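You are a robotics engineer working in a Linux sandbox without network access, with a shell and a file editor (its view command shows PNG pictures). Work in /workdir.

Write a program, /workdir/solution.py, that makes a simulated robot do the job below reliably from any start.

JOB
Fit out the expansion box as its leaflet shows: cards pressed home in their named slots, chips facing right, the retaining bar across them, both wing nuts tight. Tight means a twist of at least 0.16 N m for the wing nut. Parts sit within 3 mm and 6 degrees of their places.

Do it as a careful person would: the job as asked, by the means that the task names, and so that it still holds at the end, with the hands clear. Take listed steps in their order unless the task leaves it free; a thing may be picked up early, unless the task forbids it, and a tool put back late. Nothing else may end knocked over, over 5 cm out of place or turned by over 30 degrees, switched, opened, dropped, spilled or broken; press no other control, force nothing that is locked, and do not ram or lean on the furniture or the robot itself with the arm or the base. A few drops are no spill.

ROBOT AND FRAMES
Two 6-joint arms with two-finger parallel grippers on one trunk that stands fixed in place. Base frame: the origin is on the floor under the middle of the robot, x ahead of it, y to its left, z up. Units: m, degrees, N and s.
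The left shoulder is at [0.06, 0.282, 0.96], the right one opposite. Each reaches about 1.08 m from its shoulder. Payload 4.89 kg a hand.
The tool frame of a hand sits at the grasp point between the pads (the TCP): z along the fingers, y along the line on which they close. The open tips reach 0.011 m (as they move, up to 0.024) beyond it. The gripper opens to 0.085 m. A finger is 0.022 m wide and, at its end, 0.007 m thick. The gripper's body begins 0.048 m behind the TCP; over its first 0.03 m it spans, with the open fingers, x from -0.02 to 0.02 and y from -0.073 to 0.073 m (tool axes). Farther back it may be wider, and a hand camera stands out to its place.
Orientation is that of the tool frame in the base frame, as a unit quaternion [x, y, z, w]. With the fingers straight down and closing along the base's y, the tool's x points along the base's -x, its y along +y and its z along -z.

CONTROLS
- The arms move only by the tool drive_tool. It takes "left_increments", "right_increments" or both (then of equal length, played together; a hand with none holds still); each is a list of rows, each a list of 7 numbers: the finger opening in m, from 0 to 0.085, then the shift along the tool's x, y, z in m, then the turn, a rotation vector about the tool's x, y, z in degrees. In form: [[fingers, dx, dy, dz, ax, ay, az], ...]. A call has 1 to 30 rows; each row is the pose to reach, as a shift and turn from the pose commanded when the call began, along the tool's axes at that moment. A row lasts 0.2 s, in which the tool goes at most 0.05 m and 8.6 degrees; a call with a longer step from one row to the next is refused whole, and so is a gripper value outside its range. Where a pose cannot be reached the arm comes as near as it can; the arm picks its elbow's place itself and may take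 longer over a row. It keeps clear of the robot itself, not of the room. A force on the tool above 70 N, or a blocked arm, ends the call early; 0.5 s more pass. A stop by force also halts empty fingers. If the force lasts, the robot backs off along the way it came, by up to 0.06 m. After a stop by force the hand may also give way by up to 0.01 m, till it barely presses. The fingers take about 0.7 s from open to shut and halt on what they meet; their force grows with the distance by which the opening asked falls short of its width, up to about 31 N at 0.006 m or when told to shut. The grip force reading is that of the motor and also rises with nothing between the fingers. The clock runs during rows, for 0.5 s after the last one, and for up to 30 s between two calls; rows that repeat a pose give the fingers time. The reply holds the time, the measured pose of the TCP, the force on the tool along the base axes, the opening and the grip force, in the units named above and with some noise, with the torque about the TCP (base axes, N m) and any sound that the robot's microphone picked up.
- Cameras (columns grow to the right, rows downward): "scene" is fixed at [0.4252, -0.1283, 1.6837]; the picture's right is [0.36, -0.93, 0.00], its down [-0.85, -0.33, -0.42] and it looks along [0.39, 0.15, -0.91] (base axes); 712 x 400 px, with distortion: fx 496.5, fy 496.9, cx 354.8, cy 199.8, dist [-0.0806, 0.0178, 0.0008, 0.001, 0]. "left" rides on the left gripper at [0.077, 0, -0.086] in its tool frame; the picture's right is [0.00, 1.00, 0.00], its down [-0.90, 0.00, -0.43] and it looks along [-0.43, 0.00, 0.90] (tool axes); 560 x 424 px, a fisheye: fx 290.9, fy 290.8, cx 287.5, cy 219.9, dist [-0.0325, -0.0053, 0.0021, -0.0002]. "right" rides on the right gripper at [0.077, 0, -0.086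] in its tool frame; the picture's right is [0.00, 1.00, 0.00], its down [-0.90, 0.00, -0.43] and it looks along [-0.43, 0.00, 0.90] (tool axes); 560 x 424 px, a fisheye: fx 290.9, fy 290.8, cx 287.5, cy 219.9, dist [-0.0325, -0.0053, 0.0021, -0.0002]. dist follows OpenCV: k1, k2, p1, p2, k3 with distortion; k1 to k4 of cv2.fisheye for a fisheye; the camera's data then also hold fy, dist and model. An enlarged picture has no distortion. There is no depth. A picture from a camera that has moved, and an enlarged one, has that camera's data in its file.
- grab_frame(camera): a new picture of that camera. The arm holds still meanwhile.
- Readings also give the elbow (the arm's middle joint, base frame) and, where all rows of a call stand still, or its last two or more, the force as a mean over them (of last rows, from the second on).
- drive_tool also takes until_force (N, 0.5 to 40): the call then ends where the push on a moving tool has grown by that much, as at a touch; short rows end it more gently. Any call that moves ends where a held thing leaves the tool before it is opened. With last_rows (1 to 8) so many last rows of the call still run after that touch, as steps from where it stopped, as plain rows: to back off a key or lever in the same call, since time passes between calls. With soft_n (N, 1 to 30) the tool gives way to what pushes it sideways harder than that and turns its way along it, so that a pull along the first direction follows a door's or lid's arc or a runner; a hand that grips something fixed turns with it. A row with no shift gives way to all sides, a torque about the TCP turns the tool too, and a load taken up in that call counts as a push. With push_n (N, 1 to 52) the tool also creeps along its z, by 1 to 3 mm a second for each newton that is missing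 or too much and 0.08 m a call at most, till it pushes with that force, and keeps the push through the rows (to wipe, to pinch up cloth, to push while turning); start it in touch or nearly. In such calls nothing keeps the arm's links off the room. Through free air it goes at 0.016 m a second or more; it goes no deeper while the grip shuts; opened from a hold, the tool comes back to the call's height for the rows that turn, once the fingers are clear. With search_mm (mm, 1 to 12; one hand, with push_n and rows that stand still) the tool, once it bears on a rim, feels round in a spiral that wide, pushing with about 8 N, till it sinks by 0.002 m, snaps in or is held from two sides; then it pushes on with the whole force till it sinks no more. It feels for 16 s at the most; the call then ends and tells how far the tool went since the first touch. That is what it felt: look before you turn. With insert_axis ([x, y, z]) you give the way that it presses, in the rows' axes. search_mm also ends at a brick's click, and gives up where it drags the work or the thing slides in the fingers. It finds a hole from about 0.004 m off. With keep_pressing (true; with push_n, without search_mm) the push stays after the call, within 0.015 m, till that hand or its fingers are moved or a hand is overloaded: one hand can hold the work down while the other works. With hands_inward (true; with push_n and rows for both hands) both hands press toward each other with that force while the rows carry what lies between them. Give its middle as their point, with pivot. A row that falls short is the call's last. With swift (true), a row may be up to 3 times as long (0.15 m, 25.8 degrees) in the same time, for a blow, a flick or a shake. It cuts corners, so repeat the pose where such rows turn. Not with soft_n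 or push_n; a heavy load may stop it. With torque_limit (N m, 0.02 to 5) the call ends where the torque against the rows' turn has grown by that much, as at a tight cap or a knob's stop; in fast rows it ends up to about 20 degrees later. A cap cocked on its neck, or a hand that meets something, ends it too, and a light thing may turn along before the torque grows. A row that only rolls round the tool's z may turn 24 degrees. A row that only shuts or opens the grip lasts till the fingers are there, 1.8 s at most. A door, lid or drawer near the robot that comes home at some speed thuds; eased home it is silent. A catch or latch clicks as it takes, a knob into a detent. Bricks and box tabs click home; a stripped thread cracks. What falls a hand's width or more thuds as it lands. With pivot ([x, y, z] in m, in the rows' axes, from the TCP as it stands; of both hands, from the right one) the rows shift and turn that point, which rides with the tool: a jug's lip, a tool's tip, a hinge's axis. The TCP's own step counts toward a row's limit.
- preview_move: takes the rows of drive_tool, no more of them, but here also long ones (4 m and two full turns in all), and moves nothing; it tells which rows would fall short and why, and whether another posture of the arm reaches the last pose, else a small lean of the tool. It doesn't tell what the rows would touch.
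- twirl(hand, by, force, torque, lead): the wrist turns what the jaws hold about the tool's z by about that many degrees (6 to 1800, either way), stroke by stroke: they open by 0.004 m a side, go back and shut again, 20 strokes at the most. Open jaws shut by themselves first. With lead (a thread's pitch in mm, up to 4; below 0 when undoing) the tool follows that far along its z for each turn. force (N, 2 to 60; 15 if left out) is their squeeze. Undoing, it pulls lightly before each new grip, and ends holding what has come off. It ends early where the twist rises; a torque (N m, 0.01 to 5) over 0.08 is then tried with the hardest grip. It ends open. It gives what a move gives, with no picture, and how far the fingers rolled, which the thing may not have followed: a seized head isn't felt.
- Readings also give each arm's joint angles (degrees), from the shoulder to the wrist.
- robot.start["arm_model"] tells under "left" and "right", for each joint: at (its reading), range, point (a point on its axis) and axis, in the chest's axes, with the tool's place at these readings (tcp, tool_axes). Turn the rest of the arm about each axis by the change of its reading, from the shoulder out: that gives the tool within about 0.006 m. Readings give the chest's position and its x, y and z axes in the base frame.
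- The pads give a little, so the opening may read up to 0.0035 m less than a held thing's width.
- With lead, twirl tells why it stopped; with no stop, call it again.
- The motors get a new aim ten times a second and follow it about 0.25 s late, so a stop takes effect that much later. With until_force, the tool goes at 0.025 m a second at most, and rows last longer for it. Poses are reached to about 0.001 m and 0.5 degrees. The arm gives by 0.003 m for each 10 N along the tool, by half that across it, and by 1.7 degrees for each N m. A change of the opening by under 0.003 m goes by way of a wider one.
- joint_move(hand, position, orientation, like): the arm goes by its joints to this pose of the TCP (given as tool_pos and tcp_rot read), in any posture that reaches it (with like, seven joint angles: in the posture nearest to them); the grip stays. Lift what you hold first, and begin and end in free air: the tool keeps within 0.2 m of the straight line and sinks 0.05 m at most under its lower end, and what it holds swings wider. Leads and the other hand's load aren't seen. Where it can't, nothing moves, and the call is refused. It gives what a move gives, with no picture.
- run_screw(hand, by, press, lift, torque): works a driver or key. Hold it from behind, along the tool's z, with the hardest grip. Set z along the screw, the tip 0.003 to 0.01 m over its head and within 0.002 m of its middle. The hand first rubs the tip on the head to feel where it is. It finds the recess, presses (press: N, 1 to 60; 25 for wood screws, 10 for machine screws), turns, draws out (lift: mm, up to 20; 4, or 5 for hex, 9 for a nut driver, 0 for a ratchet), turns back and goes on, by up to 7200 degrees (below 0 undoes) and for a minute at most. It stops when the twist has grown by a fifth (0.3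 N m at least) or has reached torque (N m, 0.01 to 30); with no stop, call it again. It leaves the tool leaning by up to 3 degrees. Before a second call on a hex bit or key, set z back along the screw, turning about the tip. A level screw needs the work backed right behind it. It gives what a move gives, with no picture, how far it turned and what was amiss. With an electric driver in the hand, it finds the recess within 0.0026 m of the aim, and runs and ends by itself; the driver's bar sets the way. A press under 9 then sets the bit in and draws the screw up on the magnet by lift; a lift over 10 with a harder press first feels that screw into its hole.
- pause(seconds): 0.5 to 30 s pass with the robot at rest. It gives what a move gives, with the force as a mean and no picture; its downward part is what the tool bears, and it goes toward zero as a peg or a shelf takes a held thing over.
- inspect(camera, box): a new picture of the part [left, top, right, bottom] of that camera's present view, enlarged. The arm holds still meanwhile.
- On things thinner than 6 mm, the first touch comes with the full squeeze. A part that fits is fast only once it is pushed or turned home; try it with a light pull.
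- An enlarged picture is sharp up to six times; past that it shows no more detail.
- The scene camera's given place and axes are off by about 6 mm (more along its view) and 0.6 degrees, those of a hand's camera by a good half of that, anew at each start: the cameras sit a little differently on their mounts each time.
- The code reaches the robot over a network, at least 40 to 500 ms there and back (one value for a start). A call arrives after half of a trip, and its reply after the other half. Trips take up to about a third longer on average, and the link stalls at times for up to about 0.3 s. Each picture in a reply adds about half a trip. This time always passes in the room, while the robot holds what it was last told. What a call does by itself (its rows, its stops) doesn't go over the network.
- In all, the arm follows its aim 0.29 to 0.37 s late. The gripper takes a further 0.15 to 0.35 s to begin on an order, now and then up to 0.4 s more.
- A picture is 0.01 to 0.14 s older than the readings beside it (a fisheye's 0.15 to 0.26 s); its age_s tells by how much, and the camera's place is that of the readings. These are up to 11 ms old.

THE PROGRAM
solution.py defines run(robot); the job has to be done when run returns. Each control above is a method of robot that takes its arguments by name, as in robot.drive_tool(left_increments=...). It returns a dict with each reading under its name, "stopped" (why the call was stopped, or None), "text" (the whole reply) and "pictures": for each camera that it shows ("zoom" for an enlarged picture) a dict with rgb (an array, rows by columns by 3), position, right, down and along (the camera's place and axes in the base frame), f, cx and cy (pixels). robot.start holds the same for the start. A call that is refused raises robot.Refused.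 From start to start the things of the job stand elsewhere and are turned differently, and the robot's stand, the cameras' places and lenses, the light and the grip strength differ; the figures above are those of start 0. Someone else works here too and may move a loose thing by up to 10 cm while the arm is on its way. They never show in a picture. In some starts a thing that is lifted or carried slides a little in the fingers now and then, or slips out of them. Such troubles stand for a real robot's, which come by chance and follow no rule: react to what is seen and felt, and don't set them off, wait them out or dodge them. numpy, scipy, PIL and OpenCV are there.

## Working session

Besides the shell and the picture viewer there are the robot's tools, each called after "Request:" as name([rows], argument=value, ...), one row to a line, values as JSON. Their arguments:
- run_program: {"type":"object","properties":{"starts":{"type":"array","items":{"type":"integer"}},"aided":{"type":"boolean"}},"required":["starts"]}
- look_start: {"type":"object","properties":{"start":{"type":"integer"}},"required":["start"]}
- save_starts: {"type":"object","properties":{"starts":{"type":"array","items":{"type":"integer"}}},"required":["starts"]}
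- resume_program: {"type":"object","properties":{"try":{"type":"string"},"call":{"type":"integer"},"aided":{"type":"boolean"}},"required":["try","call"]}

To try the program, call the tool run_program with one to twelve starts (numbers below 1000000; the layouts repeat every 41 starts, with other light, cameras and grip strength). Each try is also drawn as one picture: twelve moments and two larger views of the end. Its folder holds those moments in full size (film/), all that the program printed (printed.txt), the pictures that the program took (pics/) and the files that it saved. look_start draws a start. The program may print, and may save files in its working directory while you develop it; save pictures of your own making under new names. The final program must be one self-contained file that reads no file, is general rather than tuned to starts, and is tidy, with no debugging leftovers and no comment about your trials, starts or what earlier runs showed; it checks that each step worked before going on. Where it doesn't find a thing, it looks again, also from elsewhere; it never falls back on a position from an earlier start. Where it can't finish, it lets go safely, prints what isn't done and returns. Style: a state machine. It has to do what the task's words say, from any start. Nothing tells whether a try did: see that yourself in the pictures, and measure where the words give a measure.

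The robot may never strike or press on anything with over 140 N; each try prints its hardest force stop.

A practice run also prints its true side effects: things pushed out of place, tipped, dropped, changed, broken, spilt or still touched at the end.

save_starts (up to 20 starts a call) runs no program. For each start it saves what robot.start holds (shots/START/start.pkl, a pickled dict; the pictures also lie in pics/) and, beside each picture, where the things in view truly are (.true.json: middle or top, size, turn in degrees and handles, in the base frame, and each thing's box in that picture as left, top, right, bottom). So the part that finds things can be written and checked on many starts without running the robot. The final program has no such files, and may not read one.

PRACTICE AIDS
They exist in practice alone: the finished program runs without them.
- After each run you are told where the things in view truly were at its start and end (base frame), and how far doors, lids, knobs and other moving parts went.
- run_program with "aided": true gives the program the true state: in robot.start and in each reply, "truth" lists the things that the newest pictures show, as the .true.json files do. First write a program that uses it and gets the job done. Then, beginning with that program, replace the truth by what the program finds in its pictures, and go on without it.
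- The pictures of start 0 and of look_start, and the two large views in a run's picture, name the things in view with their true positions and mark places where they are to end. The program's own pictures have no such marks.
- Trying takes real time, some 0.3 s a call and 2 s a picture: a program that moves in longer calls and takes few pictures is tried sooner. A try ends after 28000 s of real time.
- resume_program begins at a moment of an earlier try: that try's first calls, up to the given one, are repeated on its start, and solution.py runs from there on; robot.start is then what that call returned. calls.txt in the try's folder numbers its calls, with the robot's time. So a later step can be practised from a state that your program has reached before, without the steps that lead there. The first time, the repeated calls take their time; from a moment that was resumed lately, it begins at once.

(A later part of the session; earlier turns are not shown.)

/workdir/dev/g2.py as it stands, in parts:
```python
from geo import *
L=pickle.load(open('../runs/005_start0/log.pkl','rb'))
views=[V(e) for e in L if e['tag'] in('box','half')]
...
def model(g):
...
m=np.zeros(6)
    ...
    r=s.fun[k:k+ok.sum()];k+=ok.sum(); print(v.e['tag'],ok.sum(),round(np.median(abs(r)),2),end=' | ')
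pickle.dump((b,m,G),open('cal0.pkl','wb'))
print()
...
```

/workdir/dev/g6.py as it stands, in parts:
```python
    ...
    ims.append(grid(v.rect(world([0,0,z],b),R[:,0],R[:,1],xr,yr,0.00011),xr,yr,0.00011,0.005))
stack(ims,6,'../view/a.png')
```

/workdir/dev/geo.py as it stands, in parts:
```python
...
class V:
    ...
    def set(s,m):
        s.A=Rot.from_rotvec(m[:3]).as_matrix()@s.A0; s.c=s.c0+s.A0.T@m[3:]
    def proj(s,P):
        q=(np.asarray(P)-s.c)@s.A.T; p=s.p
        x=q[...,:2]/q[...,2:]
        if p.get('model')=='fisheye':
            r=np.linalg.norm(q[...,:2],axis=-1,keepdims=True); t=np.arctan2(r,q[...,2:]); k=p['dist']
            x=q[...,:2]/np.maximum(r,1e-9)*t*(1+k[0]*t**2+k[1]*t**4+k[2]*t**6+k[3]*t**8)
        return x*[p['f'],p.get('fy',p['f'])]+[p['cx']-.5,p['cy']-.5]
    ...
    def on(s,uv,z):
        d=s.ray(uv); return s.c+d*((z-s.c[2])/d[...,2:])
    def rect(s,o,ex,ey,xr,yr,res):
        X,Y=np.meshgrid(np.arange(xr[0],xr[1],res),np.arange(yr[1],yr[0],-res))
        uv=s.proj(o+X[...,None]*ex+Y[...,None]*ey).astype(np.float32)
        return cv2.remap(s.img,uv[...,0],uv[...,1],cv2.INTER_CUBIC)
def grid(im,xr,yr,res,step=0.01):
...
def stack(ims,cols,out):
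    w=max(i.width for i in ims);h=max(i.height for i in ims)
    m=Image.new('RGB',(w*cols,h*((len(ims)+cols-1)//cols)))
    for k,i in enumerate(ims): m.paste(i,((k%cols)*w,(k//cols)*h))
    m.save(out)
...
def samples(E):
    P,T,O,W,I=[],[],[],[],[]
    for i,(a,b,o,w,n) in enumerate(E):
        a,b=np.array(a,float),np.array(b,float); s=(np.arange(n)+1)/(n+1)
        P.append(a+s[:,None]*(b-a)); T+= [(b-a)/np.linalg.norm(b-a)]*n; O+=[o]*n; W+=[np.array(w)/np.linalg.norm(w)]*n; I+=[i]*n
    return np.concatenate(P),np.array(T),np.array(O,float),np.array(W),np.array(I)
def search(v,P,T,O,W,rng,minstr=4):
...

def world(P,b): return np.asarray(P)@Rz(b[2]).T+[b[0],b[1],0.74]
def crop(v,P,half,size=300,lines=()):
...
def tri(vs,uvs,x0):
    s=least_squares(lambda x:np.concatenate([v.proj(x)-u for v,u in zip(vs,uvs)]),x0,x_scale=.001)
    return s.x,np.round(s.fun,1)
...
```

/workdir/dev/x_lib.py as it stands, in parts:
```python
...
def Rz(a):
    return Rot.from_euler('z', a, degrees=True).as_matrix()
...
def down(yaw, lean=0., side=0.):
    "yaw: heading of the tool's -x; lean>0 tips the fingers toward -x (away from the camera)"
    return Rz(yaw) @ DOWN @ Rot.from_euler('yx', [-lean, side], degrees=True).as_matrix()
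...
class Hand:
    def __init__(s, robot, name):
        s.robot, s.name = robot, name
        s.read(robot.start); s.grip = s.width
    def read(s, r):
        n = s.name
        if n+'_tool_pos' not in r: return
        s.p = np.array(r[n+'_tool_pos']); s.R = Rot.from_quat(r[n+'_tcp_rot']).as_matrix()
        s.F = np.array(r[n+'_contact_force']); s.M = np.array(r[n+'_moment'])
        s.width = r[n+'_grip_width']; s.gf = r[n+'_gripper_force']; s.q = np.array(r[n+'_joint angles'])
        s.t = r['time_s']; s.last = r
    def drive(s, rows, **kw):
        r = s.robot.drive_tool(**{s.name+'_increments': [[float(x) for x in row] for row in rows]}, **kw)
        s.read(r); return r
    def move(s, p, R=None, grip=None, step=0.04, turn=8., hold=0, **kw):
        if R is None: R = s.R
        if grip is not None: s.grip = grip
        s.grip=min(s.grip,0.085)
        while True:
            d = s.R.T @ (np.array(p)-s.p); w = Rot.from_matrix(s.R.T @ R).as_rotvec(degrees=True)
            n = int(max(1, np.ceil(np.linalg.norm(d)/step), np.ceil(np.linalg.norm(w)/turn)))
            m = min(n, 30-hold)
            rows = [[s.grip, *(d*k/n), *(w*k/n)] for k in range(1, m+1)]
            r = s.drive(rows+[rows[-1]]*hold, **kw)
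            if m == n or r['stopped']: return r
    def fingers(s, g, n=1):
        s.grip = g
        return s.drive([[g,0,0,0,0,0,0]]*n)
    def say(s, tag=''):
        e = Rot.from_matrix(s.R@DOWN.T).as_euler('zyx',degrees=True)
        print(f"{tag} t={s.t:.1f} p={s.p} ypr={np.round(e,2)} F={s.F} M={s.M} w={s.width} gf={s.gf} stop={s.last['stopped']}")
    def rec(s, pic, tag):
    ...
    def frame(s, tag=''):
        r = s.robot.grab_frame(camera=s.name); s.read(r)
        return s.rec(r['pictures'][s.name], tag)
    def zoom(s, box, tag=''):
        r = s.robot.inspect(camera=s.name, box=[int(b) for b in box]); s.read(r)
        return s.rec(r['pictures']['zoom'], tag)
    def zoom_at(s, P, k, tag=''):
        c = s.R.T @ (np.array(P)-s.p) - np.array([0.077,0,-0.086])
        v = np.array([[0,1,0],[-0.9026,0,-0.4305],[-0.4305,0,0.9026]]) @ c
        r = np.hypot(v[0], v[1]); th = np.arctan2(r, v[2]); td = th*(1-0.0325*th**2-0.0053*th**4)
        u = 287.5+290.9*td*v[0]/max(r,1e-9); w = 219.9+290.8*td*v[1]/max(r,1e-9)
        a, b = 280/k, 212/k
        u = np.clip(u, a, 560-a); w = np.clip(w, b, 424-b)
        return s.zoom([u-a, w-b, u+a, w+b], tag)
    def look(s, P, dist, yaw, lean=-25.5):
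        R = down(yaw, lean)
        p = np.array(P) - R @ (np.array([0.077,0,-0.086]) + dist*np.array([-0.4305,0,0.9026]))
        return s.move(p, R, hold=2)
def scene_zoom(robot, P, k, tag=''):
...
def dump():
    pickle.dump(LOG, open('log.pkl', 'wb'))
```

View /workdir/view/a.png

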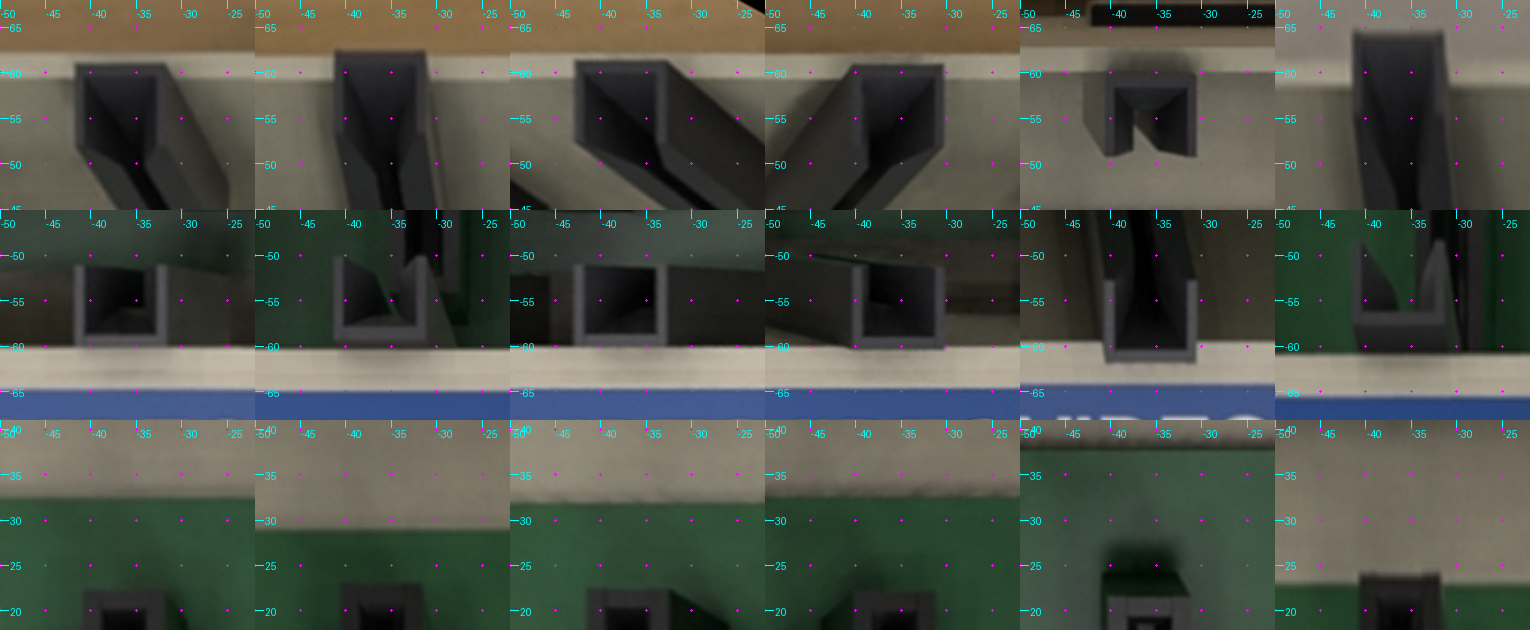

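```bash
cd /workdir/dev; cat > e2.py <<'E'
def run(robot):
    L, R = Hand(robot,'left'), Hand(robot,'right')
    try:
        B = np.array([0.7468,0.0853,0.79]); C=np.array([0.775,-0.171,0.81])
        # left: box views, bar, nuts
        for yaw,lean,d in [(-7,0,0.28),(80,0,0.28),(-90,0,0.28),(-7,-20,0.28)]:
            L.look(B,d,yaw,lean); L.zoom_at(B,2.0,'box')
        Bar=np.array([0.744,0.257,0.763])
        for yaw,lean,d in [(5,-20,0.24),(95,0,0.24),(-85,0,0.24)]:
            L.look(Bar,d,yaw,lean); L.zoom_at(Bar,1.6,'bar')
            for s in(-1,1): L.zoom_at(Bar+Rz(5)@[0.104*s,0,0],6,'barend')
        N=np.array([0.706,0.346,0.75])
        for yaw,lean,d in [(15,-25,0.17),(15,15,0.17),(105,15,0.17),(-75,15,0.17),(60,0,0.17)]:
            L.look(N,d,yaw,lean); L.zoom_at(N,6,'nut')
        L.move([0.55,0.45,1.0],down(0))
        for yaw,lean,d in [(20,-20,0.25),(20,10,0.25),(110,10,0.25),(-70,10,0.25)]:
            R.look(C,d,yaw,lean); R.zoom_at(C,2.0,'cards')
            R.zoom_at([0.787,-0.206,0.82],3.5,'card')
        P=np.array([0.787,-0.206,0.831])
        R.move(P+[0,0,0.06],down(20),grip=0.03,hold=3); R.say('above'); R.frame('above')
        R.move(P+[0,0,0.010],hold=2); R.say('at'); R.frame('at')
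        R.fingers(0,3); R.say('grip'); R.frame('grip')
        R.move(R.p+[0,0,0.03],step=0.01,hold=1); R.say('lift')
        R.move(R.p+[0,0,0.08],hold=2); R.say('lift'); R.frame('held'); R.zoom([140,140,420,424],'held')
        scene_zoom(robot,R.p,3,'scene')
        S=B+Rz(-97.07)@[-0.072,0,0]
        R.move([S[0],S[1],0.93],down(-7.07),hold=2); R.say('over')
        R.move([S[0],S[1],0.91],down(-7.07),hold=2); R.say('over'); R.frame('over'); scene_zoom(robot,R.p-[0,0,.04],3,'scene')
        for z in [0.895,0.885,0.875,0.868,0.864,0.860,0.857,0.854,0.851,0.848,0.845,0.842,0.839]:
            r=R.move([S[0],S[1],z],step=0.004,hold=2); R.say('down'); print([l for l in r['text'].split('\n') if 'sound' in l or 'hear' in l or 'mean' in l and 'right' in l], [t for t in r['truth'] if t['name']=='memory card'])
            if R.F[2]>45 or r['stopped']: print(r['text']); break
        R.frame('in')
        R.fingers(0.03,3); R.say('open'); R.move(R.p+[0,0,0.08],hold=2); R.frame('after'); print([t for t in R.last['truth'] if t['name']=='memory card'])
    finally: dump()
E
cat x_lib.py e2.py > ../solution.py
```

```text
(no output)
```

Request:
run_program(starts=[0], aided=true)

```text
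start 0: the program ran to its end; ended at 118 s after 75 calls; force stops 0; side effects: none; picture: runs/006_start0/film.png
truly, at the start (base frame, m): expansion box middle [0.739, 0.086, 0.8], turned -97.0 degrees; retaining bar middle [0.744, 0.257, 0.759], turned 5.0 degrees; memory card middle [0.787, -0.206, 0.788], turned -70.0 degrees; video card middle [0.75, -0.103, 0.788], turned 110.0 degrees; sound card middle [0.799, -0.24, 0.788], turned -70.0 degrees; disk card middle [0.763, -0.139, 0.788], turned -70.0 degrees; printer card middle [0.774, -0.17, 0.788], turned 110.0 degrees; wing nut middle [0.706, 0.346, 0.748], turned -75.0 degrees; wing nut middle [0.763, 0.357, 0.748], turned 61.0 degrees; bar rest middle [0.744, 0.257, 0.747], turned -85.0 degrees; card holder middle [0.775, -0.171, 0.752], turned -70.0 degrees
truly, at the end (base frame, m): expansion box middle [0.739, 0.086, 0.8], turned -97.0 degrees; retaining bar middle [0.744, 0.257, 0.759], turned 5.0 degrees; memory card middle [0.756, 0.148, 0.794], turned -97.0 degrees; video card middle [0.75, -0.103, 0.788], turned 110.0 degrees; sound card middle [0.799, -0.24, 0.788], turned -70.0 degrees; disk card middle [0.763, -0.139, 0.788], turned -70.0 degrees; printer card middle [0.774, -0.17, 0.788], turned 110.0 degrees; wing nut middle [0.706, 0.346, 0.748], turned -75.0 degrees; wing nut middle [0.763, 0.357, 0.748], turned 61.0 degrees; bar rest middle [0.744, 0.257, 0.747], turned -85.0 degrees; expansion box leaflet middle [0.937, 0.031, 0.889], turned -90.0 degrees; folded club t-shirt middle [0.482, 0.688, 0.771], turned -89.0 degrees; folded club t-shirt middle [0.485, 0.692, 0.75], turned -91.0 degrees; card holder middle [0.775, -0.171, 0.752], turned -70.0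 degrees
11, 0.086], 'yaw': -97.0, 'tilt': 13, 'foot_top_z': [0.751, 0.837]}]
down t=107.4 p=[0.7557 0.1572 0.8555] ypr=[-7.    0.24 -0.1 ] F=[-0.6 -0.7 22.6] M=[-0.21  0.2   0.04] w=0.0121 gf=31.1 stop=None
['right_mean force: [-0.51, -0.7, 22.83]'] [{'name': 'memory card', 'centre': [0.755, 0.148, 0.794], 'size': [0.012, 0.11, 0.086], 'yaw': -97.0, 'tilt': 13, 'foot_top_z': [0.75, 0.837]}]
down t=109.3 p=[0.7556 0.1575 0.8545] ypr=[-6.88 -0.36  0.21] F=[-2.3  0.4 37.2] M=[-0.14  0.15  0.07] w=0.0128 gf=30.8 stop=None
['right_mean force: [-2.69, -0.5, 37.87]'] [{'name': 'memory card', 'centre': [0.755, 0.147, 0.793], 'size': [0.012, 0.11, 0.086], 'yaw': -97.0, 'tilt': 15, 'foot_top_z': [0.75, 0.837]}]
down t=111.4 p=[0.7566 0.1568 0.8449] ypr=[-6.88 -0.57 -0.03] F=[-1.4  2.8 43.5] M=[-0.32  0.09  0.05] w=0.0153 gf=30.5 stop=None
['right_mean force: [-1.03, 1.75, 43.72]'] [{'name': 'memory card', 'centre': [0.755, 0.147, 0.793], 'size': [0.012, 0.11, 0.086], 'yaw': -97.0, 'tilt': 17, 'foot_top_z': [0.75, 0.836]}]
down t=113.1 p=[0.7565 0.1568 0.8409] ypr=[-6.99 -0.85  0.75] F=[-2.4 -4.5 47.3] M=[ 0.12 -0.02  0.03] w=0.0163 gf=30.9 stop=None
['right_mean force: [-2.04, -2.94, 46.71]'] [{'name': 'memory card', 'centre': [0.755, 0.146, 0.793], 'size': [0.012, 0.11, 0.086], 'yaw': -97.0, 'tilt': 18, 'foot_top_z': [0.75, 0.836]}]
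time_s: 113.1
left_tool_pos: [0.5493, 0.4482, 0.9998]
left_tcp_rot: [0.002, 1.0, 0.003, 0.003]
left_contact_force: [-0.3, -0.7, 0.2]
left_mean force: [-0.19, -0.06, -0.03]
left_moment: [0.0, -0.02, 0.02]
left_grip_width: 0.0851
left_gripper_force: 0.1
left_joint angles: [-19.0, 0.9, 0.0, 110.7, 112.0, 90.3, -19.2]
left_elbow: [0.0688, 0.4183, 1.3849]
right_tool_pos: [0.7565, 0.1568, 0.8409]
right_tcp_rot: [0.061, 0.998, 0.007, 0.007]
right_contact_force: [-2.4, -4.5, 47.3]
right_mean force: [-2.04, -2.94, 46.71]
right_moment: [0.12, -0.02, 0.03]
right_grip_width: 0.0163
right_gripper_force: 30.9
right_joint angles: [31.0, 70.1, 0.0, 23.5, 94.6, 89.8, 38.0]
right_elbow: [0.3982, -0.2103, 1.1032]
right joints allow a turn about the tool's z of: [130.0, -210.0]
chest position: [-0.0009, -0.0002, 0.96]
chest axes: [[1.0, 0.0, 0.0013], [0.0, 1.0, 0.0004], [-0.0013, -0.0004, 1.0]]
open t=116.2 p=[0.757  0.1549 0.8429] ypr=[-6.65 -0.74  0.88] F=[-5.  -8.3  4.2] M=[ 0.12 -0.03  0.1 ] w=0.0289 gf=0.0 stop=None
[{'name': 'memory card', 'centre': [0.756, 0.148, 0.794], 'size': [0.012, 0.11, 0.086], 'yaw': -97.0, 'tilt': 13, 'foot_top_z': [0.751, 0.837]}]
```

```bash
cd /workdir; cut -c1-220 runs/006_start0/printed.txt | head -32 | sed "s/'size.*'yaw/yaw/"; cat > dev/show.py <<'E'
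import sys,pickle
from PIL import Image, ImageDraw
from geo import stack
run,cols,scale=sys.argv[1],int(sys.argv[2]),float(sys.argv[3]); sel=sys.argv[4:]
L=pickle.load(open(f'/workdir/runs/{run}/log.pkl','rb')); ims=[]
for i,e in enumerate(L):
    if e['tag'] in sel or str(i) in sel:
        im=Image.fromarray(e['pic']['rgb']); im=im.resize((int(im.width*scale),int(im.height*scale)),Image.LANCZOS)
        ImageDraw.Draw(im).text((3,3),f"{i} {e['tag']}",fill='cyan'); ims.append(im)
stack(ims,cols,'/workdir/view/a.png')
E
cd dev; python3 show.py 006_start0 3 0.8 above at grip held scene over in after
```

```text
above t=74.8 p=[ 0.7855 -0.2054  0.892 ] ypr=[20.15  0.19 -0.27] F=[-0.6 -0.6 -0.6] M=[0. 0. 0.] w=0.03 gf=0.1 stop=None
at t=76.9 p=[ 0.7866 -0.2061  0.839 ] ypr=[20.15  0.19 -0.27] F=[-0.3  0.3  0.3] M=[ 0.    0.03 -0.01] w=0.03 gf=0.0 stop=None
grip t=79.3 p=[ 0.7866 -0.2061  0.8391] ypr=[20.15  0.19 -0.27] F=[ 0.  -0.2 -0.3] M=[ 0.05 -0.02  0.03] w=0.0121 gf=30.8 stop=None
lift t=81.6 p=[ 0.7867 -0.2065  0.8701] ypr=[20.15  0.19 -0.27] F=[ 0.5 -0.6 -0.4] M=[-0.01 -0.02 -0.01] w=0.0121 gf=31.3 stop=None
lift t=83.2 p=[ 0.7869 -0.2087  0.952 ] ypr=[20.15  0.19 -0.27] F=[ 0.4  0.1 -0.5] M=[0.01 0.01 0.04] w=0.0121 gf=31.0 stop=None
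over t=87.8 p=[0.7544 0.1548 0.9293] ypr=[-6.99 -0.47  0.2 ] F=[ 0.4  0.9 -0.8] M=[ 0.01 -0.04  0.05] w=0.0121 gf=30.4 stop=None
over t=89.4 p=[0.7552 0.1576 0.9102] ypr=[-7.  0. -0.] F=[ 0.4 -0.5 -0.7] M=[-0.03 -0.01  0.04] w=0.0121 gf=30.6 stop=None
down t=92.3 p=[0.7573 0.1594 0.8946] ypr=[-7.  0. -0.] F=[ 0.2 -0.1  0.1] M=[-0.01 -0.01  0.  ] w=0.0121 gf=30.6 stop=None
['right_mean force: [0.22, -0.03, -0.82]'] [{'name': 'memory card', 'centre': [0.757, 0.151, 0.833], yaw': -97.0, 'tilt': 13, 'foot_top_z': [0.789, 0.876]}]
down t=94.2 p=[0.7561 0.1576 0.885 ] ypr=[-6.99  0.58 -0.08] F=[-0.6  0.1 -0.1] M=[ 0.01 -0.01  0.04] w=0.0121 gf=30.5 stop=None
['right_mean force: [0.07, -0.08, -0.49]'] [{'name': 'memory card', 'centre': [0.755, 0.149, 0.823], yaw': -97.0, 'tilt': 13, 'foot_top_z': [0.78, 0.866]}]
down t=96.1 p=[0.7561 0.1568 0.8753] ypr=[-6.99  0.58 -0.08] F=[ 0.1 -1.3 -1.2] M=[ 0.04  0.01 -0.01] w=0.0121 gf=31.3 stop=None
['right_mean force: [-0.42, -0.21, -0.63]'] [{'name': 'memory card', 'centre': [0.755, 0.148, 0.813], yaw': -97.0, 'tilt': 13, 'foot_top_z': [0.77, 0.857]}]
down t=97.8 p=[0.7558 0.1566 0.8675] ypr=[-6.99  0.58 -0.08] F=[-0.4  0.2 -0.7] M=[-0.03 -0.03 -0.01] w=0.0121 gf=31.1 stop=None
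['right_mean force: [0.22, 0.07, -0.49]'] [{'name': 'memory card', 'centre': [0.755, 0.148, 0.806], yaw': -97.0, 'tilt': 13, 'foot_top_z': [0.762, 0.849]}]
down t=99.2 p=[0.7549 0.1563 0.8643] ypr=[-6.99  0.58 -0.08] F=[-0.3  0.  -0.6] M=[-0.01 -0.02 -0.01] w=0.0121 gf=30.7 stop=None
['right_mean force: [0.0, 0.02, -0.86]'] [{'name': 'memory card', 'centre': [0.754, 0.147, 0.802], yaw': -97.0, 'tilt': 13, 'foot_top_z': [0.759, 0.846]}]
down t=100.9 p=[0.7563 0.1566 0.8602] ypr=[-6.99  0.58 -0.08] F=[-1.2  0.5 -1.5] M=[ 0.02 -0.01  0.01] w=0.0121 gf=30.5 stop=None
['right_mean force: [-0.07, -0.04, -0.84]'] [{'name': 'memory card', 'centre': [0.755, 0.148, 0.798], yaw': -97.0, 'tilt': 13, 'foot_top_z': [0.755, 0.842]}]
down t=102.4 p=[0.756  0.1568 0.8571] ypr=[-6.99  0.58 -0.08] F=[0.3 0.3 0.5] M=[-0.01  0.    0.03] w=0.0121 gf=30.9 stop=None
['right_mean force: [-0.14, 0.22, -0.44]'] [{'name': 'memory card', 'centre': [0.755, 0.148, 0.795], yaw': -97.0, 'tilt': 13, 'foot_top_z': [0.752, 0.839]}]
down t=103.9 p=[0.7558 0.157  0.8559] ypr=[-6.99  0.47 -0.2 ] F=[0.4 0.3 3. ] M=[-0.05  0.01  0.05] w=0.0121 gf=30.6 stop=None
['right_mean force: [0.65, -0.22, 3.1]'] [{'name': 'memory card', 'centre': [0.755, 0.148, 0.794], yaw': -97.0, 'tilt': 13, 'foot_top_z': [0.751, 0.837]}]
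down t=105.7 p=[0.7557 0.157  0.8558] ypr=[-6.99  0.36 -0.21] F=[ 0.6  0.6 12.1] M=[-0.18  0.12  0.04] w=0.0121 gf=30.9 stop=None
['right_mean force: [0.42, 0.3, 11.6]'] [{'name': 'memory card', 'centre': [0.755, 0.148, 0.794], yaw': -97.0, 'tilt': 13, 'foot_top_z': [0.751, 0.837]}]
down t=107.4 p=[0.7557 0.1572 0.8555] ypr=[-7.    0.24 -0.1 ] F=[-0.6 -0.7 22.6] M=[-0.21  0.2   0.04] w=0.0121 gf=31.1 stop=None
['right_mean force: [-0.51, -0.7, 22.83]'] [{'name': 'memory card', 'centre': [0.755, 0.148, 0.794], yaw': -97.0, 'tilt': 13, 'foot_top_z': [0.75, 0.837]}]
down t=109.3 p=[0.7556 0.1575 0.8545] ypr=[-6.88 -0.36  0.21] F=[-2.3  0.4 37.2] M=[-0.14  0.15  0.07] w=0.0128 gf=30.8 stop=None
['right_mean force: [-2.69, -0.5, 37.87]'] [{'name': 'memory card', 'centre': [0.755, 0.147, 0.793], yaw': -97.0, 'tilt': 15, 'foot_top_z': [0.75, 0.837]}]
down t=111.4 p=[0.7566 0.1568 0.8449] ypr=[-6.88 -0.57 -0.03] F=[-1.4  2.8 43.5] M=[-0.32  0.09  0.05] w=0.0153 gf=30.5 stop=None
['right_mean force: [-1.03, 1.75, 43.72]'] [{'name': 'memory card', 'centre': [0.755, 0.147, 0.793], yaw': -97.0, 'tilt': 17, 'foot_top_z': [0.75, 0.836]}]
down t=113.1 p=[0.7565 0.1568 0.8409] ypr=[-6.99 -0.85  0.75] F=[-2.4 -4.5 47.3] M=[ 0.12 -0.02  0.03] w=0.0163 gf=30.9 stop=None
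```

View /workdir/view/a.png

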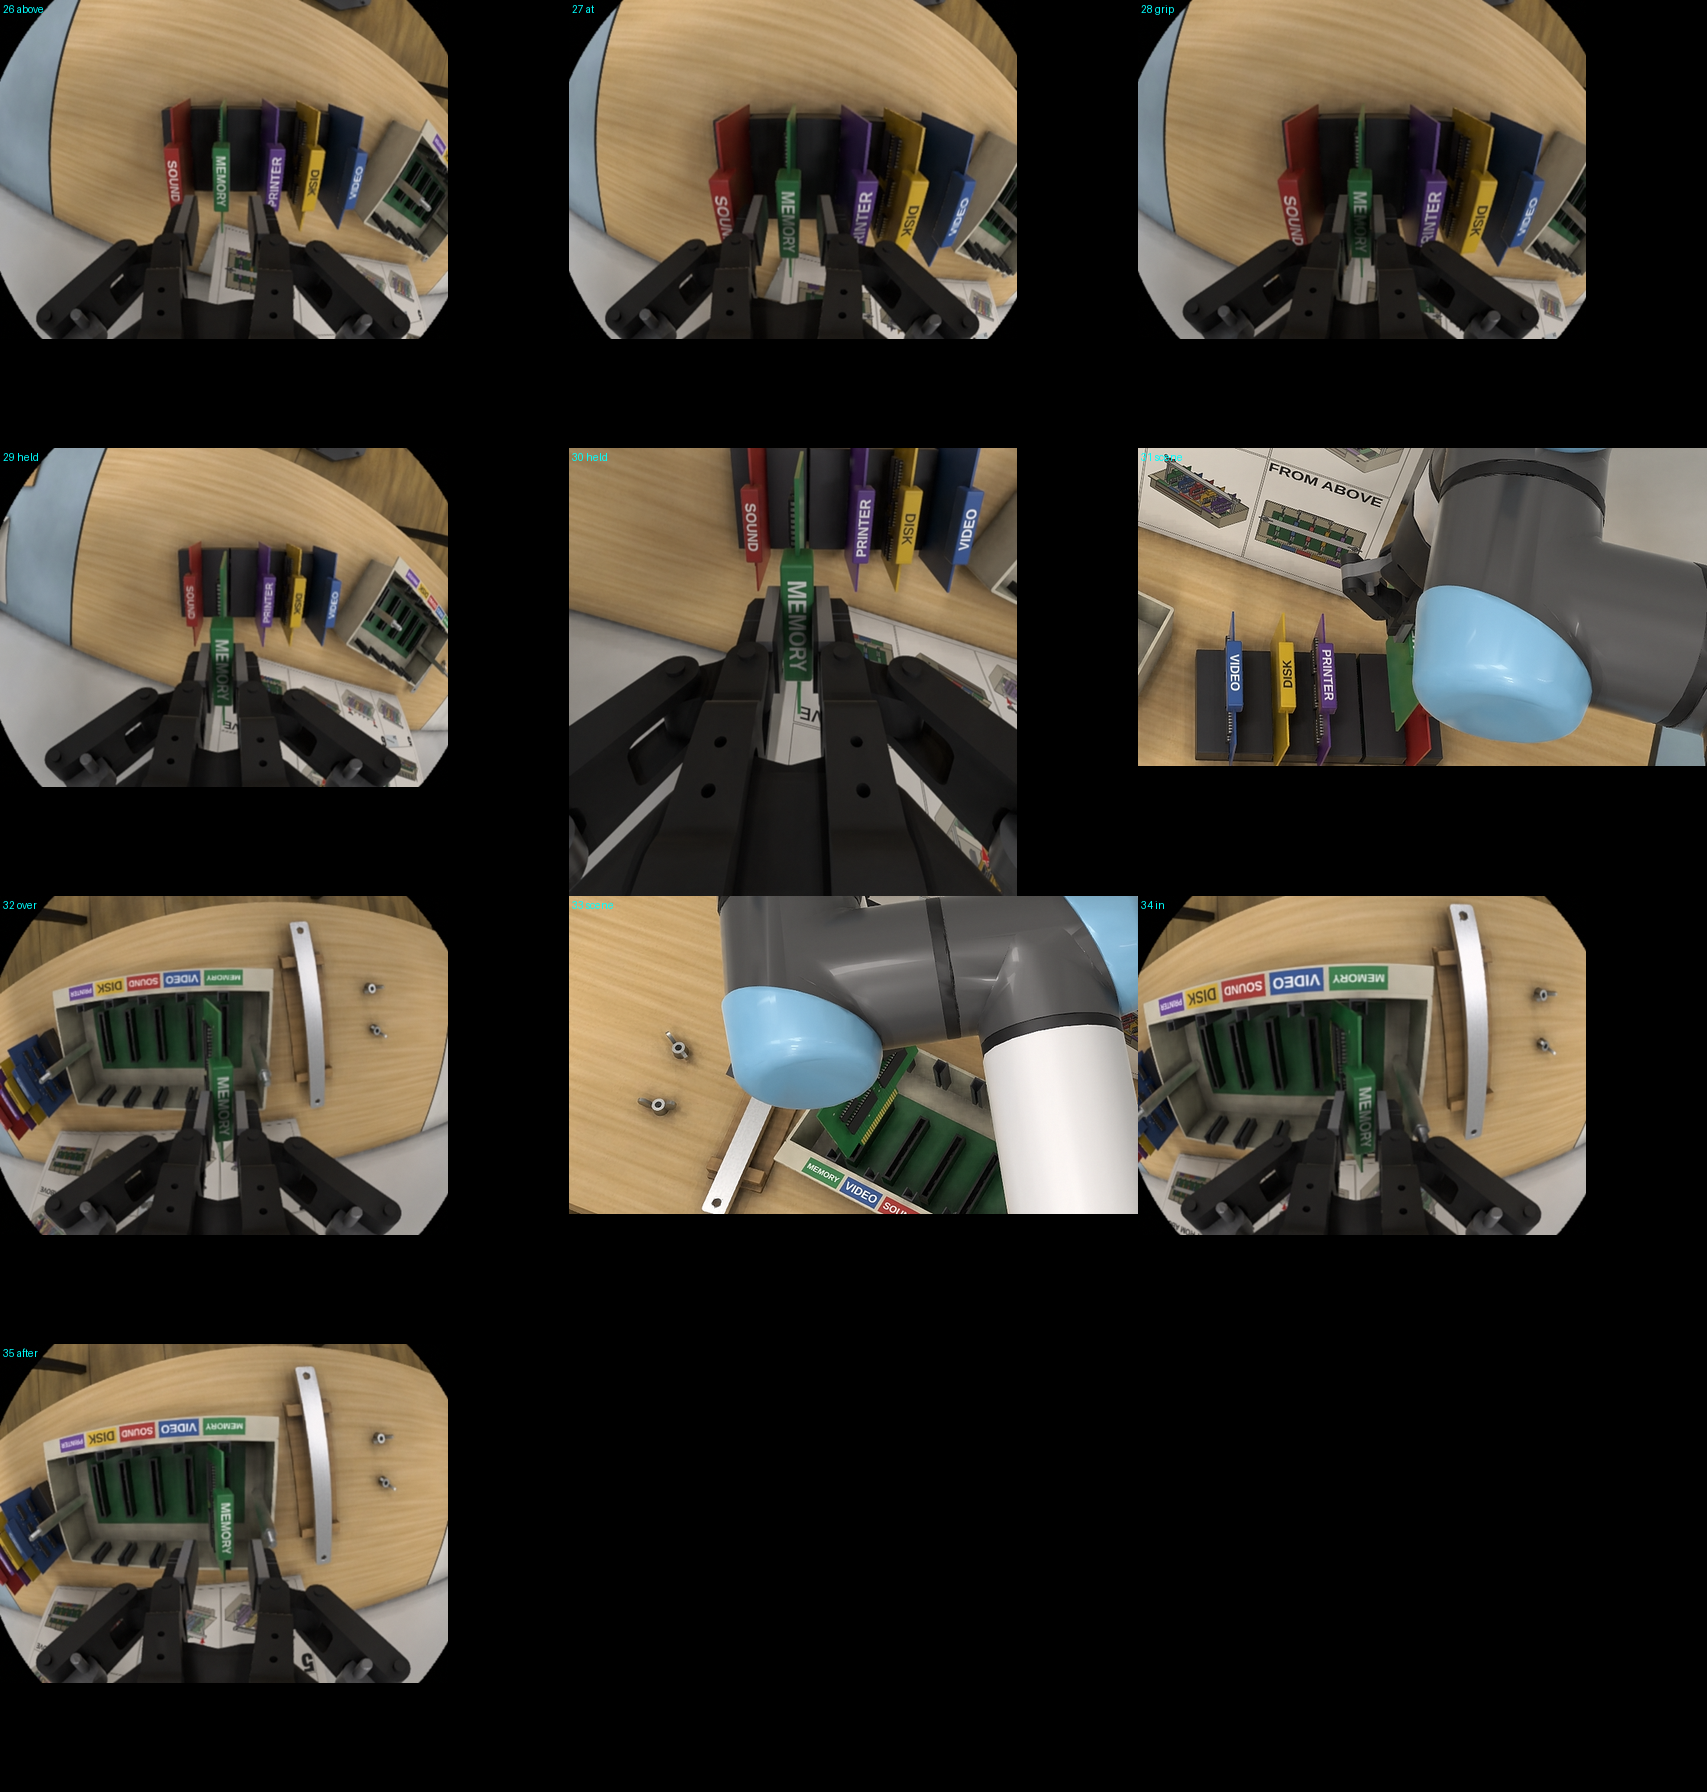

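```bash
cd /workdir/dev; python3 show.py 006_start0 4 0.75 5 6 12 13 14 15 17 18 19 20 21 23
```

```text
(no output)
```

View /workdir/view/a.png

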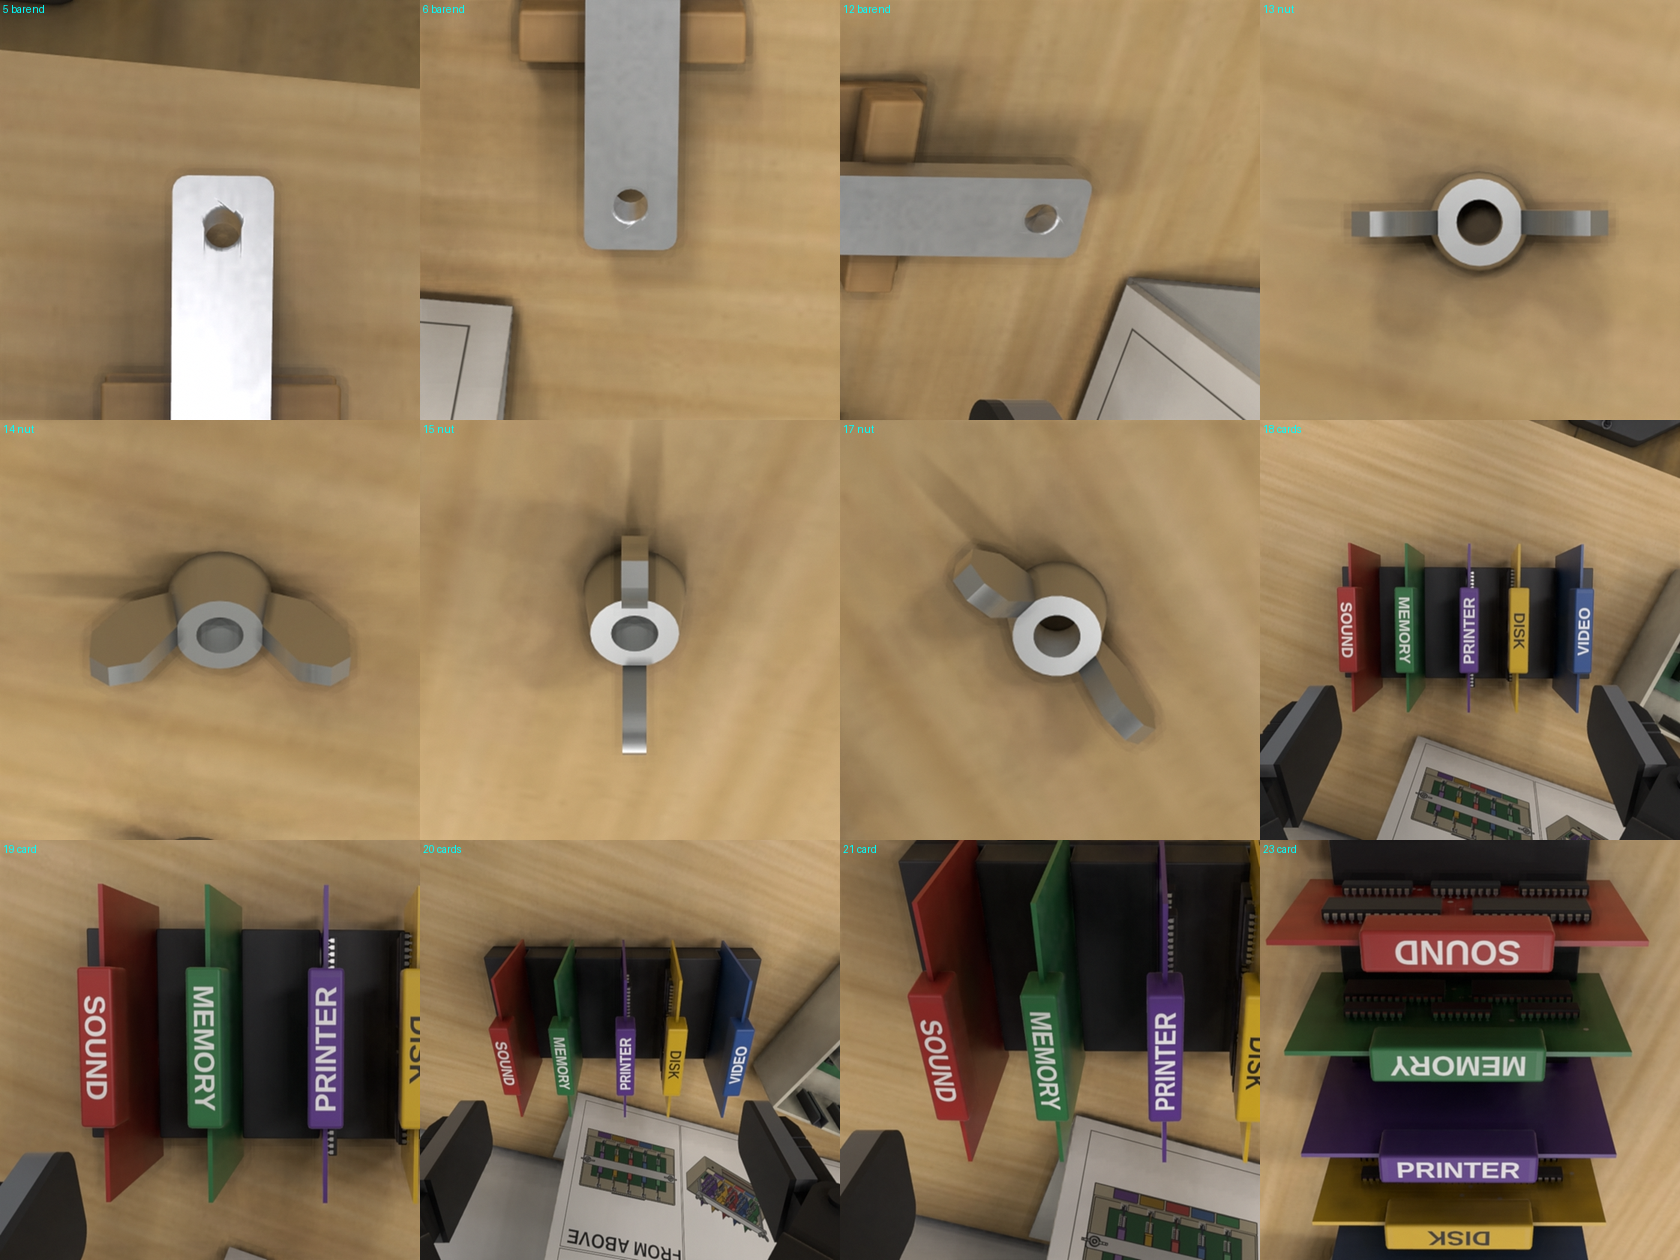

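```bash
cd /workdir/dev; cat > g7.py <<'E'
from geo import *
b,mR,G=pickle.load(open('cal0.pkl','rb')); mR[5]+=0.0010*0.9; mR[4]-=0.001*0.43
L=pickle.load(open('../runs/006_start0/log.pkl','rb'))
for k in ('zr','zl','zp'): G[k]-=0.001
src=open('g2.py').read(); exec(src[src.index('COL='):src.index('def world')])
def calib(views,b,m):
    P,T,O,W,I=samples(model(G))
    for it,rng in enumerate([.006,.004,.002,.001,.001]):
        R=Rz(b[2]); obs=[]
        for v in views:
            v.set(m); obs.append(search(v,world(P,b),T@R.T,O@R.T,W,max(2,rng*v.p['f']/0.25)))
        def res(x):
            r=[]
            for v,(ok,q,n) in zip(views,obs):
                v.set(x[3:9]); r.append(((v.proj(world(P[ok],x))-q[ok])*n[ok]).sum(1))
            return np.concatenate(r+[x[3:6]/0.005,x[6:9]/0.003])
        s=least_squares(res,np.r_[b,m],loss='cauchy',f_scale=[3,2,1,.5,.4][it],x_scale=np.r_[.001,.001,.3,[.003]*3,[.001]*3]); b,m=s.x[:3],s.x[3:]
    print(b,np.degrees(m[:3]),m[3:]*1000,np.median(abs(s.fun))); return b,m
_,mR=calib([V(e) for e in pickle.load(open('../runs/005_start0/log.pkl','rb')) if e['tag']=='box'],b,mR)
_,mL=calib([V(e) for e in L if e['tag']=='box'],b,np.zeros(6))
pickle.dump((b,mL,mR,G),open('cal1.pkl','wb'))
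vs=[V(e) for e in L]
for v in vs:
    if v.e['hand']!='scene': v.set(mL if v.e['hand']=='left' else mR)
def T(cl,x0):
    x,r=tri([vs[i] for i in cl],[(np.array(c)-[420*(k%4),420*(k//4)]+.5)/.75-.5 for k,c in [(order.index(i),c) for i,c in cl.items()]],x0); return x,r
order=[5,6,12,13,14,15,17,18,19,20,21,23]
n0=np.array([.706,.346,.75])
c,r=T({13:(1479,222),14:(220,634),15:(634,633),17:(1057,636)},n0); print('hub top',c,r)
for nm,cl in dict(wtop1={13:(1375,223),14:(113,684)},wtop2={13:(1586,223),14:(327,684)},wend1={13:(1352,223),14:(92,650)},hubedge={13:(1438,222),14:(178,634)},hole={13:(1456,222),14:(196,634)}).items():
    x,r=T(cl,n0); print(nm,(x-c)*1000,np.hypot(*(x-c)[:2])*1000,r)
x,r=T({6:(630,207),12:(1042,218)},n0); print('barhole',x,r)
h1=vs[5].on(np.array([222,228])/.75,x[2]); print(h1,np.linalg.norm(h1-x),np.linalg.norm(vs[6].on(np.array([613-420,207])/.75,x[2])-vs[6].on(np.array([648-420,207])/.75,x[2])))
c0=np.array([.775,-.171,.83]); R=Rz(-70)
o,r=T({19:(326,1048),21:(1165,1052),23:(1459,1169)},c0); print('printer text',o,r)
for nm,cl in dict(h1={19:(326,968),21:(1165,984)},h2={19:(326,1128),21:(1165,1121)},b1={19:(326,885),21:(1165,905)},b2={19:(325,1202),21:(1165,1162)},
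  s1={19:(101,884),21:(915,903),23:(1647,944)},s2={19:(109,1202),21:(971,1160),23:(1268,944)},slow={19:(159,908),21:(978,840)}).items():
    x,r=T(cl,c0); print(nm,(x-o)@R*1000,r)
ims=[]
for i,o,sg in [(23,[0.799,-0.24,0.788],1),(25,[0.75,-0.103,0.788],-1)]:
    xr=(-.06,.06);yr=(-.047,.047)
    ims.append(grid(vs[i].rect(np.array(o)+sg*R[:,0]*0.0,sg*R[:,1],np.array([0,0,1.]),xr,yr,0.0002),xr,yr,0.0002))
stack(ims,2,'../view/a.png')
E
python3 g7.py
```

```text
[  0.7468   0.0852 -97.2948] [-0.0542  0.0804 -0.4156] [ 4.5915  1.613  -6.1502] 0.19224716297185834
[  0.7467   0.0854 -96.4089] [ 0.1352 -0.1933  0.4939] [-2.1107 -1.5612  1.7943] 0.11385802501540773
hub top [0.7059 0.3465 0.7492] [ 2.6  2.5 -0.6  2.   4.8 -2.6 -0.5  0.7]
wtop1 [  3.2549 -12.965    9.7485] 13.367391347848375 [ 0.9  0.  -0.9  0. ]
wtop2 [-3.8237 12.7008  9.5782] 13.263915447654847 [ 1.9 -0.  -1.9 -0.1]
wend1 [  4.2642 -16.1001   3.1695] 16.65518428910697 [ 2.5  0.1 -2.4  0. ]
hubedge [ 1.2423 -5.436   0.016 ] 5.576133577865782 [ 1.5  0.  -1.5 -0. ]
hole [ 0.6104 -3.1483  0.0026] 3.206924409096647 [ 1.3  0.  -1.3 -0. ]
barhole [0.8477 0.2669 0.7628] [ 0.1 -0.6  0.6  0.2]
[0.6397 0.2488 0.7628] 0.2087822502053444 0.007531547001200935
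printer text [ 0.7722 -0.1686  0.8275] [ 2.  -1.2  1.6  5.   2.8 -4.7]
h1 [  0.2581 -26.6666  -3.3437] [ 0.3 -0.  -0.3  0. ]
h2 [ 0.6717 27.1139  3.1786] [ 0. -0. -0.  0.]
b1 [  0.012  -54.3755  -3.6902] [ 0.3 -0.  -0.3  0. ]
b2 [ 1.1848 54.8548 -3.6305] [ 0.8 -0.  -0.9  0. ]
s1 [ 76.092  -55.0141  -5.1004] [ 0.3  1.7 -0.4 -0.4  1.   0.3]
s2 [77.3813 54.5404 -4.8795] [ 0.8 -0.7 -0.7  0.3 -0.4 -0.1]
slow [ 70.3803 -53.5572 -62.8722] [ 2.8  0.1 -2.5  0.2]
```

View /workdir/view/a.png

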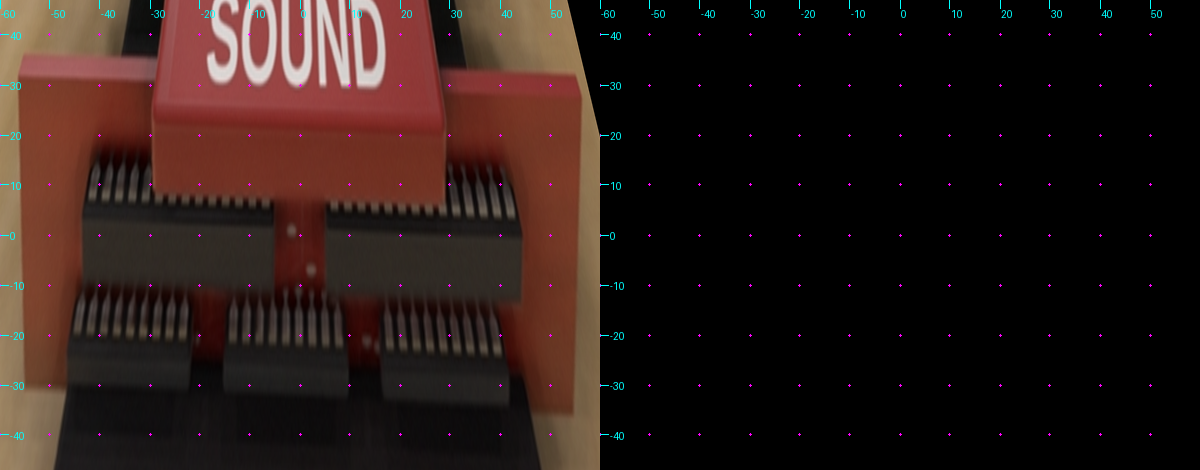

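```bash
cd /workdir/dev; python3 - <<'E'
s=open('x_lib.py').read()
s=s.replace("s.read(robot.start); s.grip = s.width","s.read(robot.start); s.grip = s.width; s.sync()\n    def sync(s): s.cp, s.cR = s.p.copy(), s.R.copy()")
s=s.replace("""        s.read(r); return r
    def move""","""        s.read(r)
        s.cp, s.cR = s.cp + s.cR @ np.array(rows[-1][1:4]), s.cR @ Rot.from_rotvec(rows[-1][4:], degrees=True).as_matrix()
        if r['stopped'] or np.linalg.norm(s.cp-s.p) > 0.02: print('STOP', r['stopped']); s.sync()
        return r
    def move""")
s=s.replace("if R is None: R = s.R","if R is None: R = s.cR").replace("d = s.R.T @ (np.array(p)-s.p); w = Rot.from_matrix(s.R.T @ R)","d = s.cR.T @ (np.array(p)-s.cp); w = Rot.from_matrix(s.cR.T @ R)")
s=s.replace("p={s.p} ypr","p={s.p} err={np.round((s.p-s.cp)*1000,1)} ypr")
s+='''
def extra(r):
    keys=('_tool_pos','_tcp_rot','_contact_force','_moment','_grip_width','_gripper_force','_joint','_elbow','chest','time_s','joints allow','_mean force')
    return [l for l in r['text'].split('\\n') if not any(k in l for k in keys)]
def tr(r,name):
    return [(t['centre'],t['yaw'],t['tilt'],t['foot_top_z']) for t in r['truth'] if t['name']==name]
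'''
open('x_lib.py','w').write(s)
E
cat > e3.py <<'E'
def run(robot):
    L, R = Hand(robot,'left'), Hand(robot,'right')
    try:
        B = np.array([0.7468,0.0853,0.79]); Y=-96.8
        for x,y,z,yaw,lean in [(.68,.17,.97,0,0),(.68,0.0,.97,0,0),(.62,.08,.95,0,0),(.73,.08,.95,0,-10),(.72,.15,.95,-80,0),(.72,.20,.97,-80,0),(.72,.04,.95,80,0),(.66,.0,.97,80,0),(.64,.08,.95,0,20),(.74,.08,.96,140,0)]:
            L.move([x,y,z],down(yaw,lean),hold=2); L.say('cal'); L.zoom_at(B,1.7,'box')
        L.move([.7,.2,.98],down(60)); L.move([0.55,0.3,1.0],down(0))
        P=np.array([0.787,-0.206,0.831])
        R.move(P+[0,0,0.06],down(20),grip=0.03,hold=1); R.say('above')
        R.move(P+[0,0,0.009],hold=1); R.say('at')
        R.fingers(0,1); R.say('grip')
        R.move(R.cp+[0,0,0.03],step=0.01); R.move(R.cp+[0,0,0.11]); R.say('lift')
        R.move([.62,-0.05,1.02],down(0),hold=1)
        L.move([.62,.3,1.02],down(-90,0)); L.look([.62,-.05,1.02],0.3,-90,55); L.say('side'); L.zoom_at([.62,-.05,1.02],1.8,'side'); L.zoom_at([.62,-.05,.97],3.5,'side')
        R.move(R.cp,down(90),hold=2); L.zoom_at([.62,-.05,1.04],1.8,'side'); L.zoom_at([.62,-.05,1.02],4,'side')
        R.move(R.cp,down(0),hold=2)
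        L.move([0.55,0.45,1.0],down(0))
        S=B+Rz(Y)@[-0.072,0,0]
        R.move([S[0],S[1],0.98],down(Y+90),hold=0); R.say('over')
        R.move([S[0],S[1],0.91],hold=2); R.say('over'); R.frame('over')
        for z in [0.895,0.885,0.875,0.868,0.864,0.860,0.857,0.854,0.851,0.848,0.845,0.842,0.839,0.836]:
            r=R.move([S[0],S[1],z],step=0.004,hold=2); R.say('down'); print(extra(r), tr(r,'memory card'))
            if R.F[2]>45 or r['stopped']: break
        R.frame('in')
        R.fingers(0.02,1); R.say('open'); R.move(R.cp+[0,0,0.08],hold=2); R.frame('after'); print(tr(R.last,'memory card'))
    finally: dump()
E
cat x_lib.py e3.py > ../solution.py
```

```text
(no output)
```

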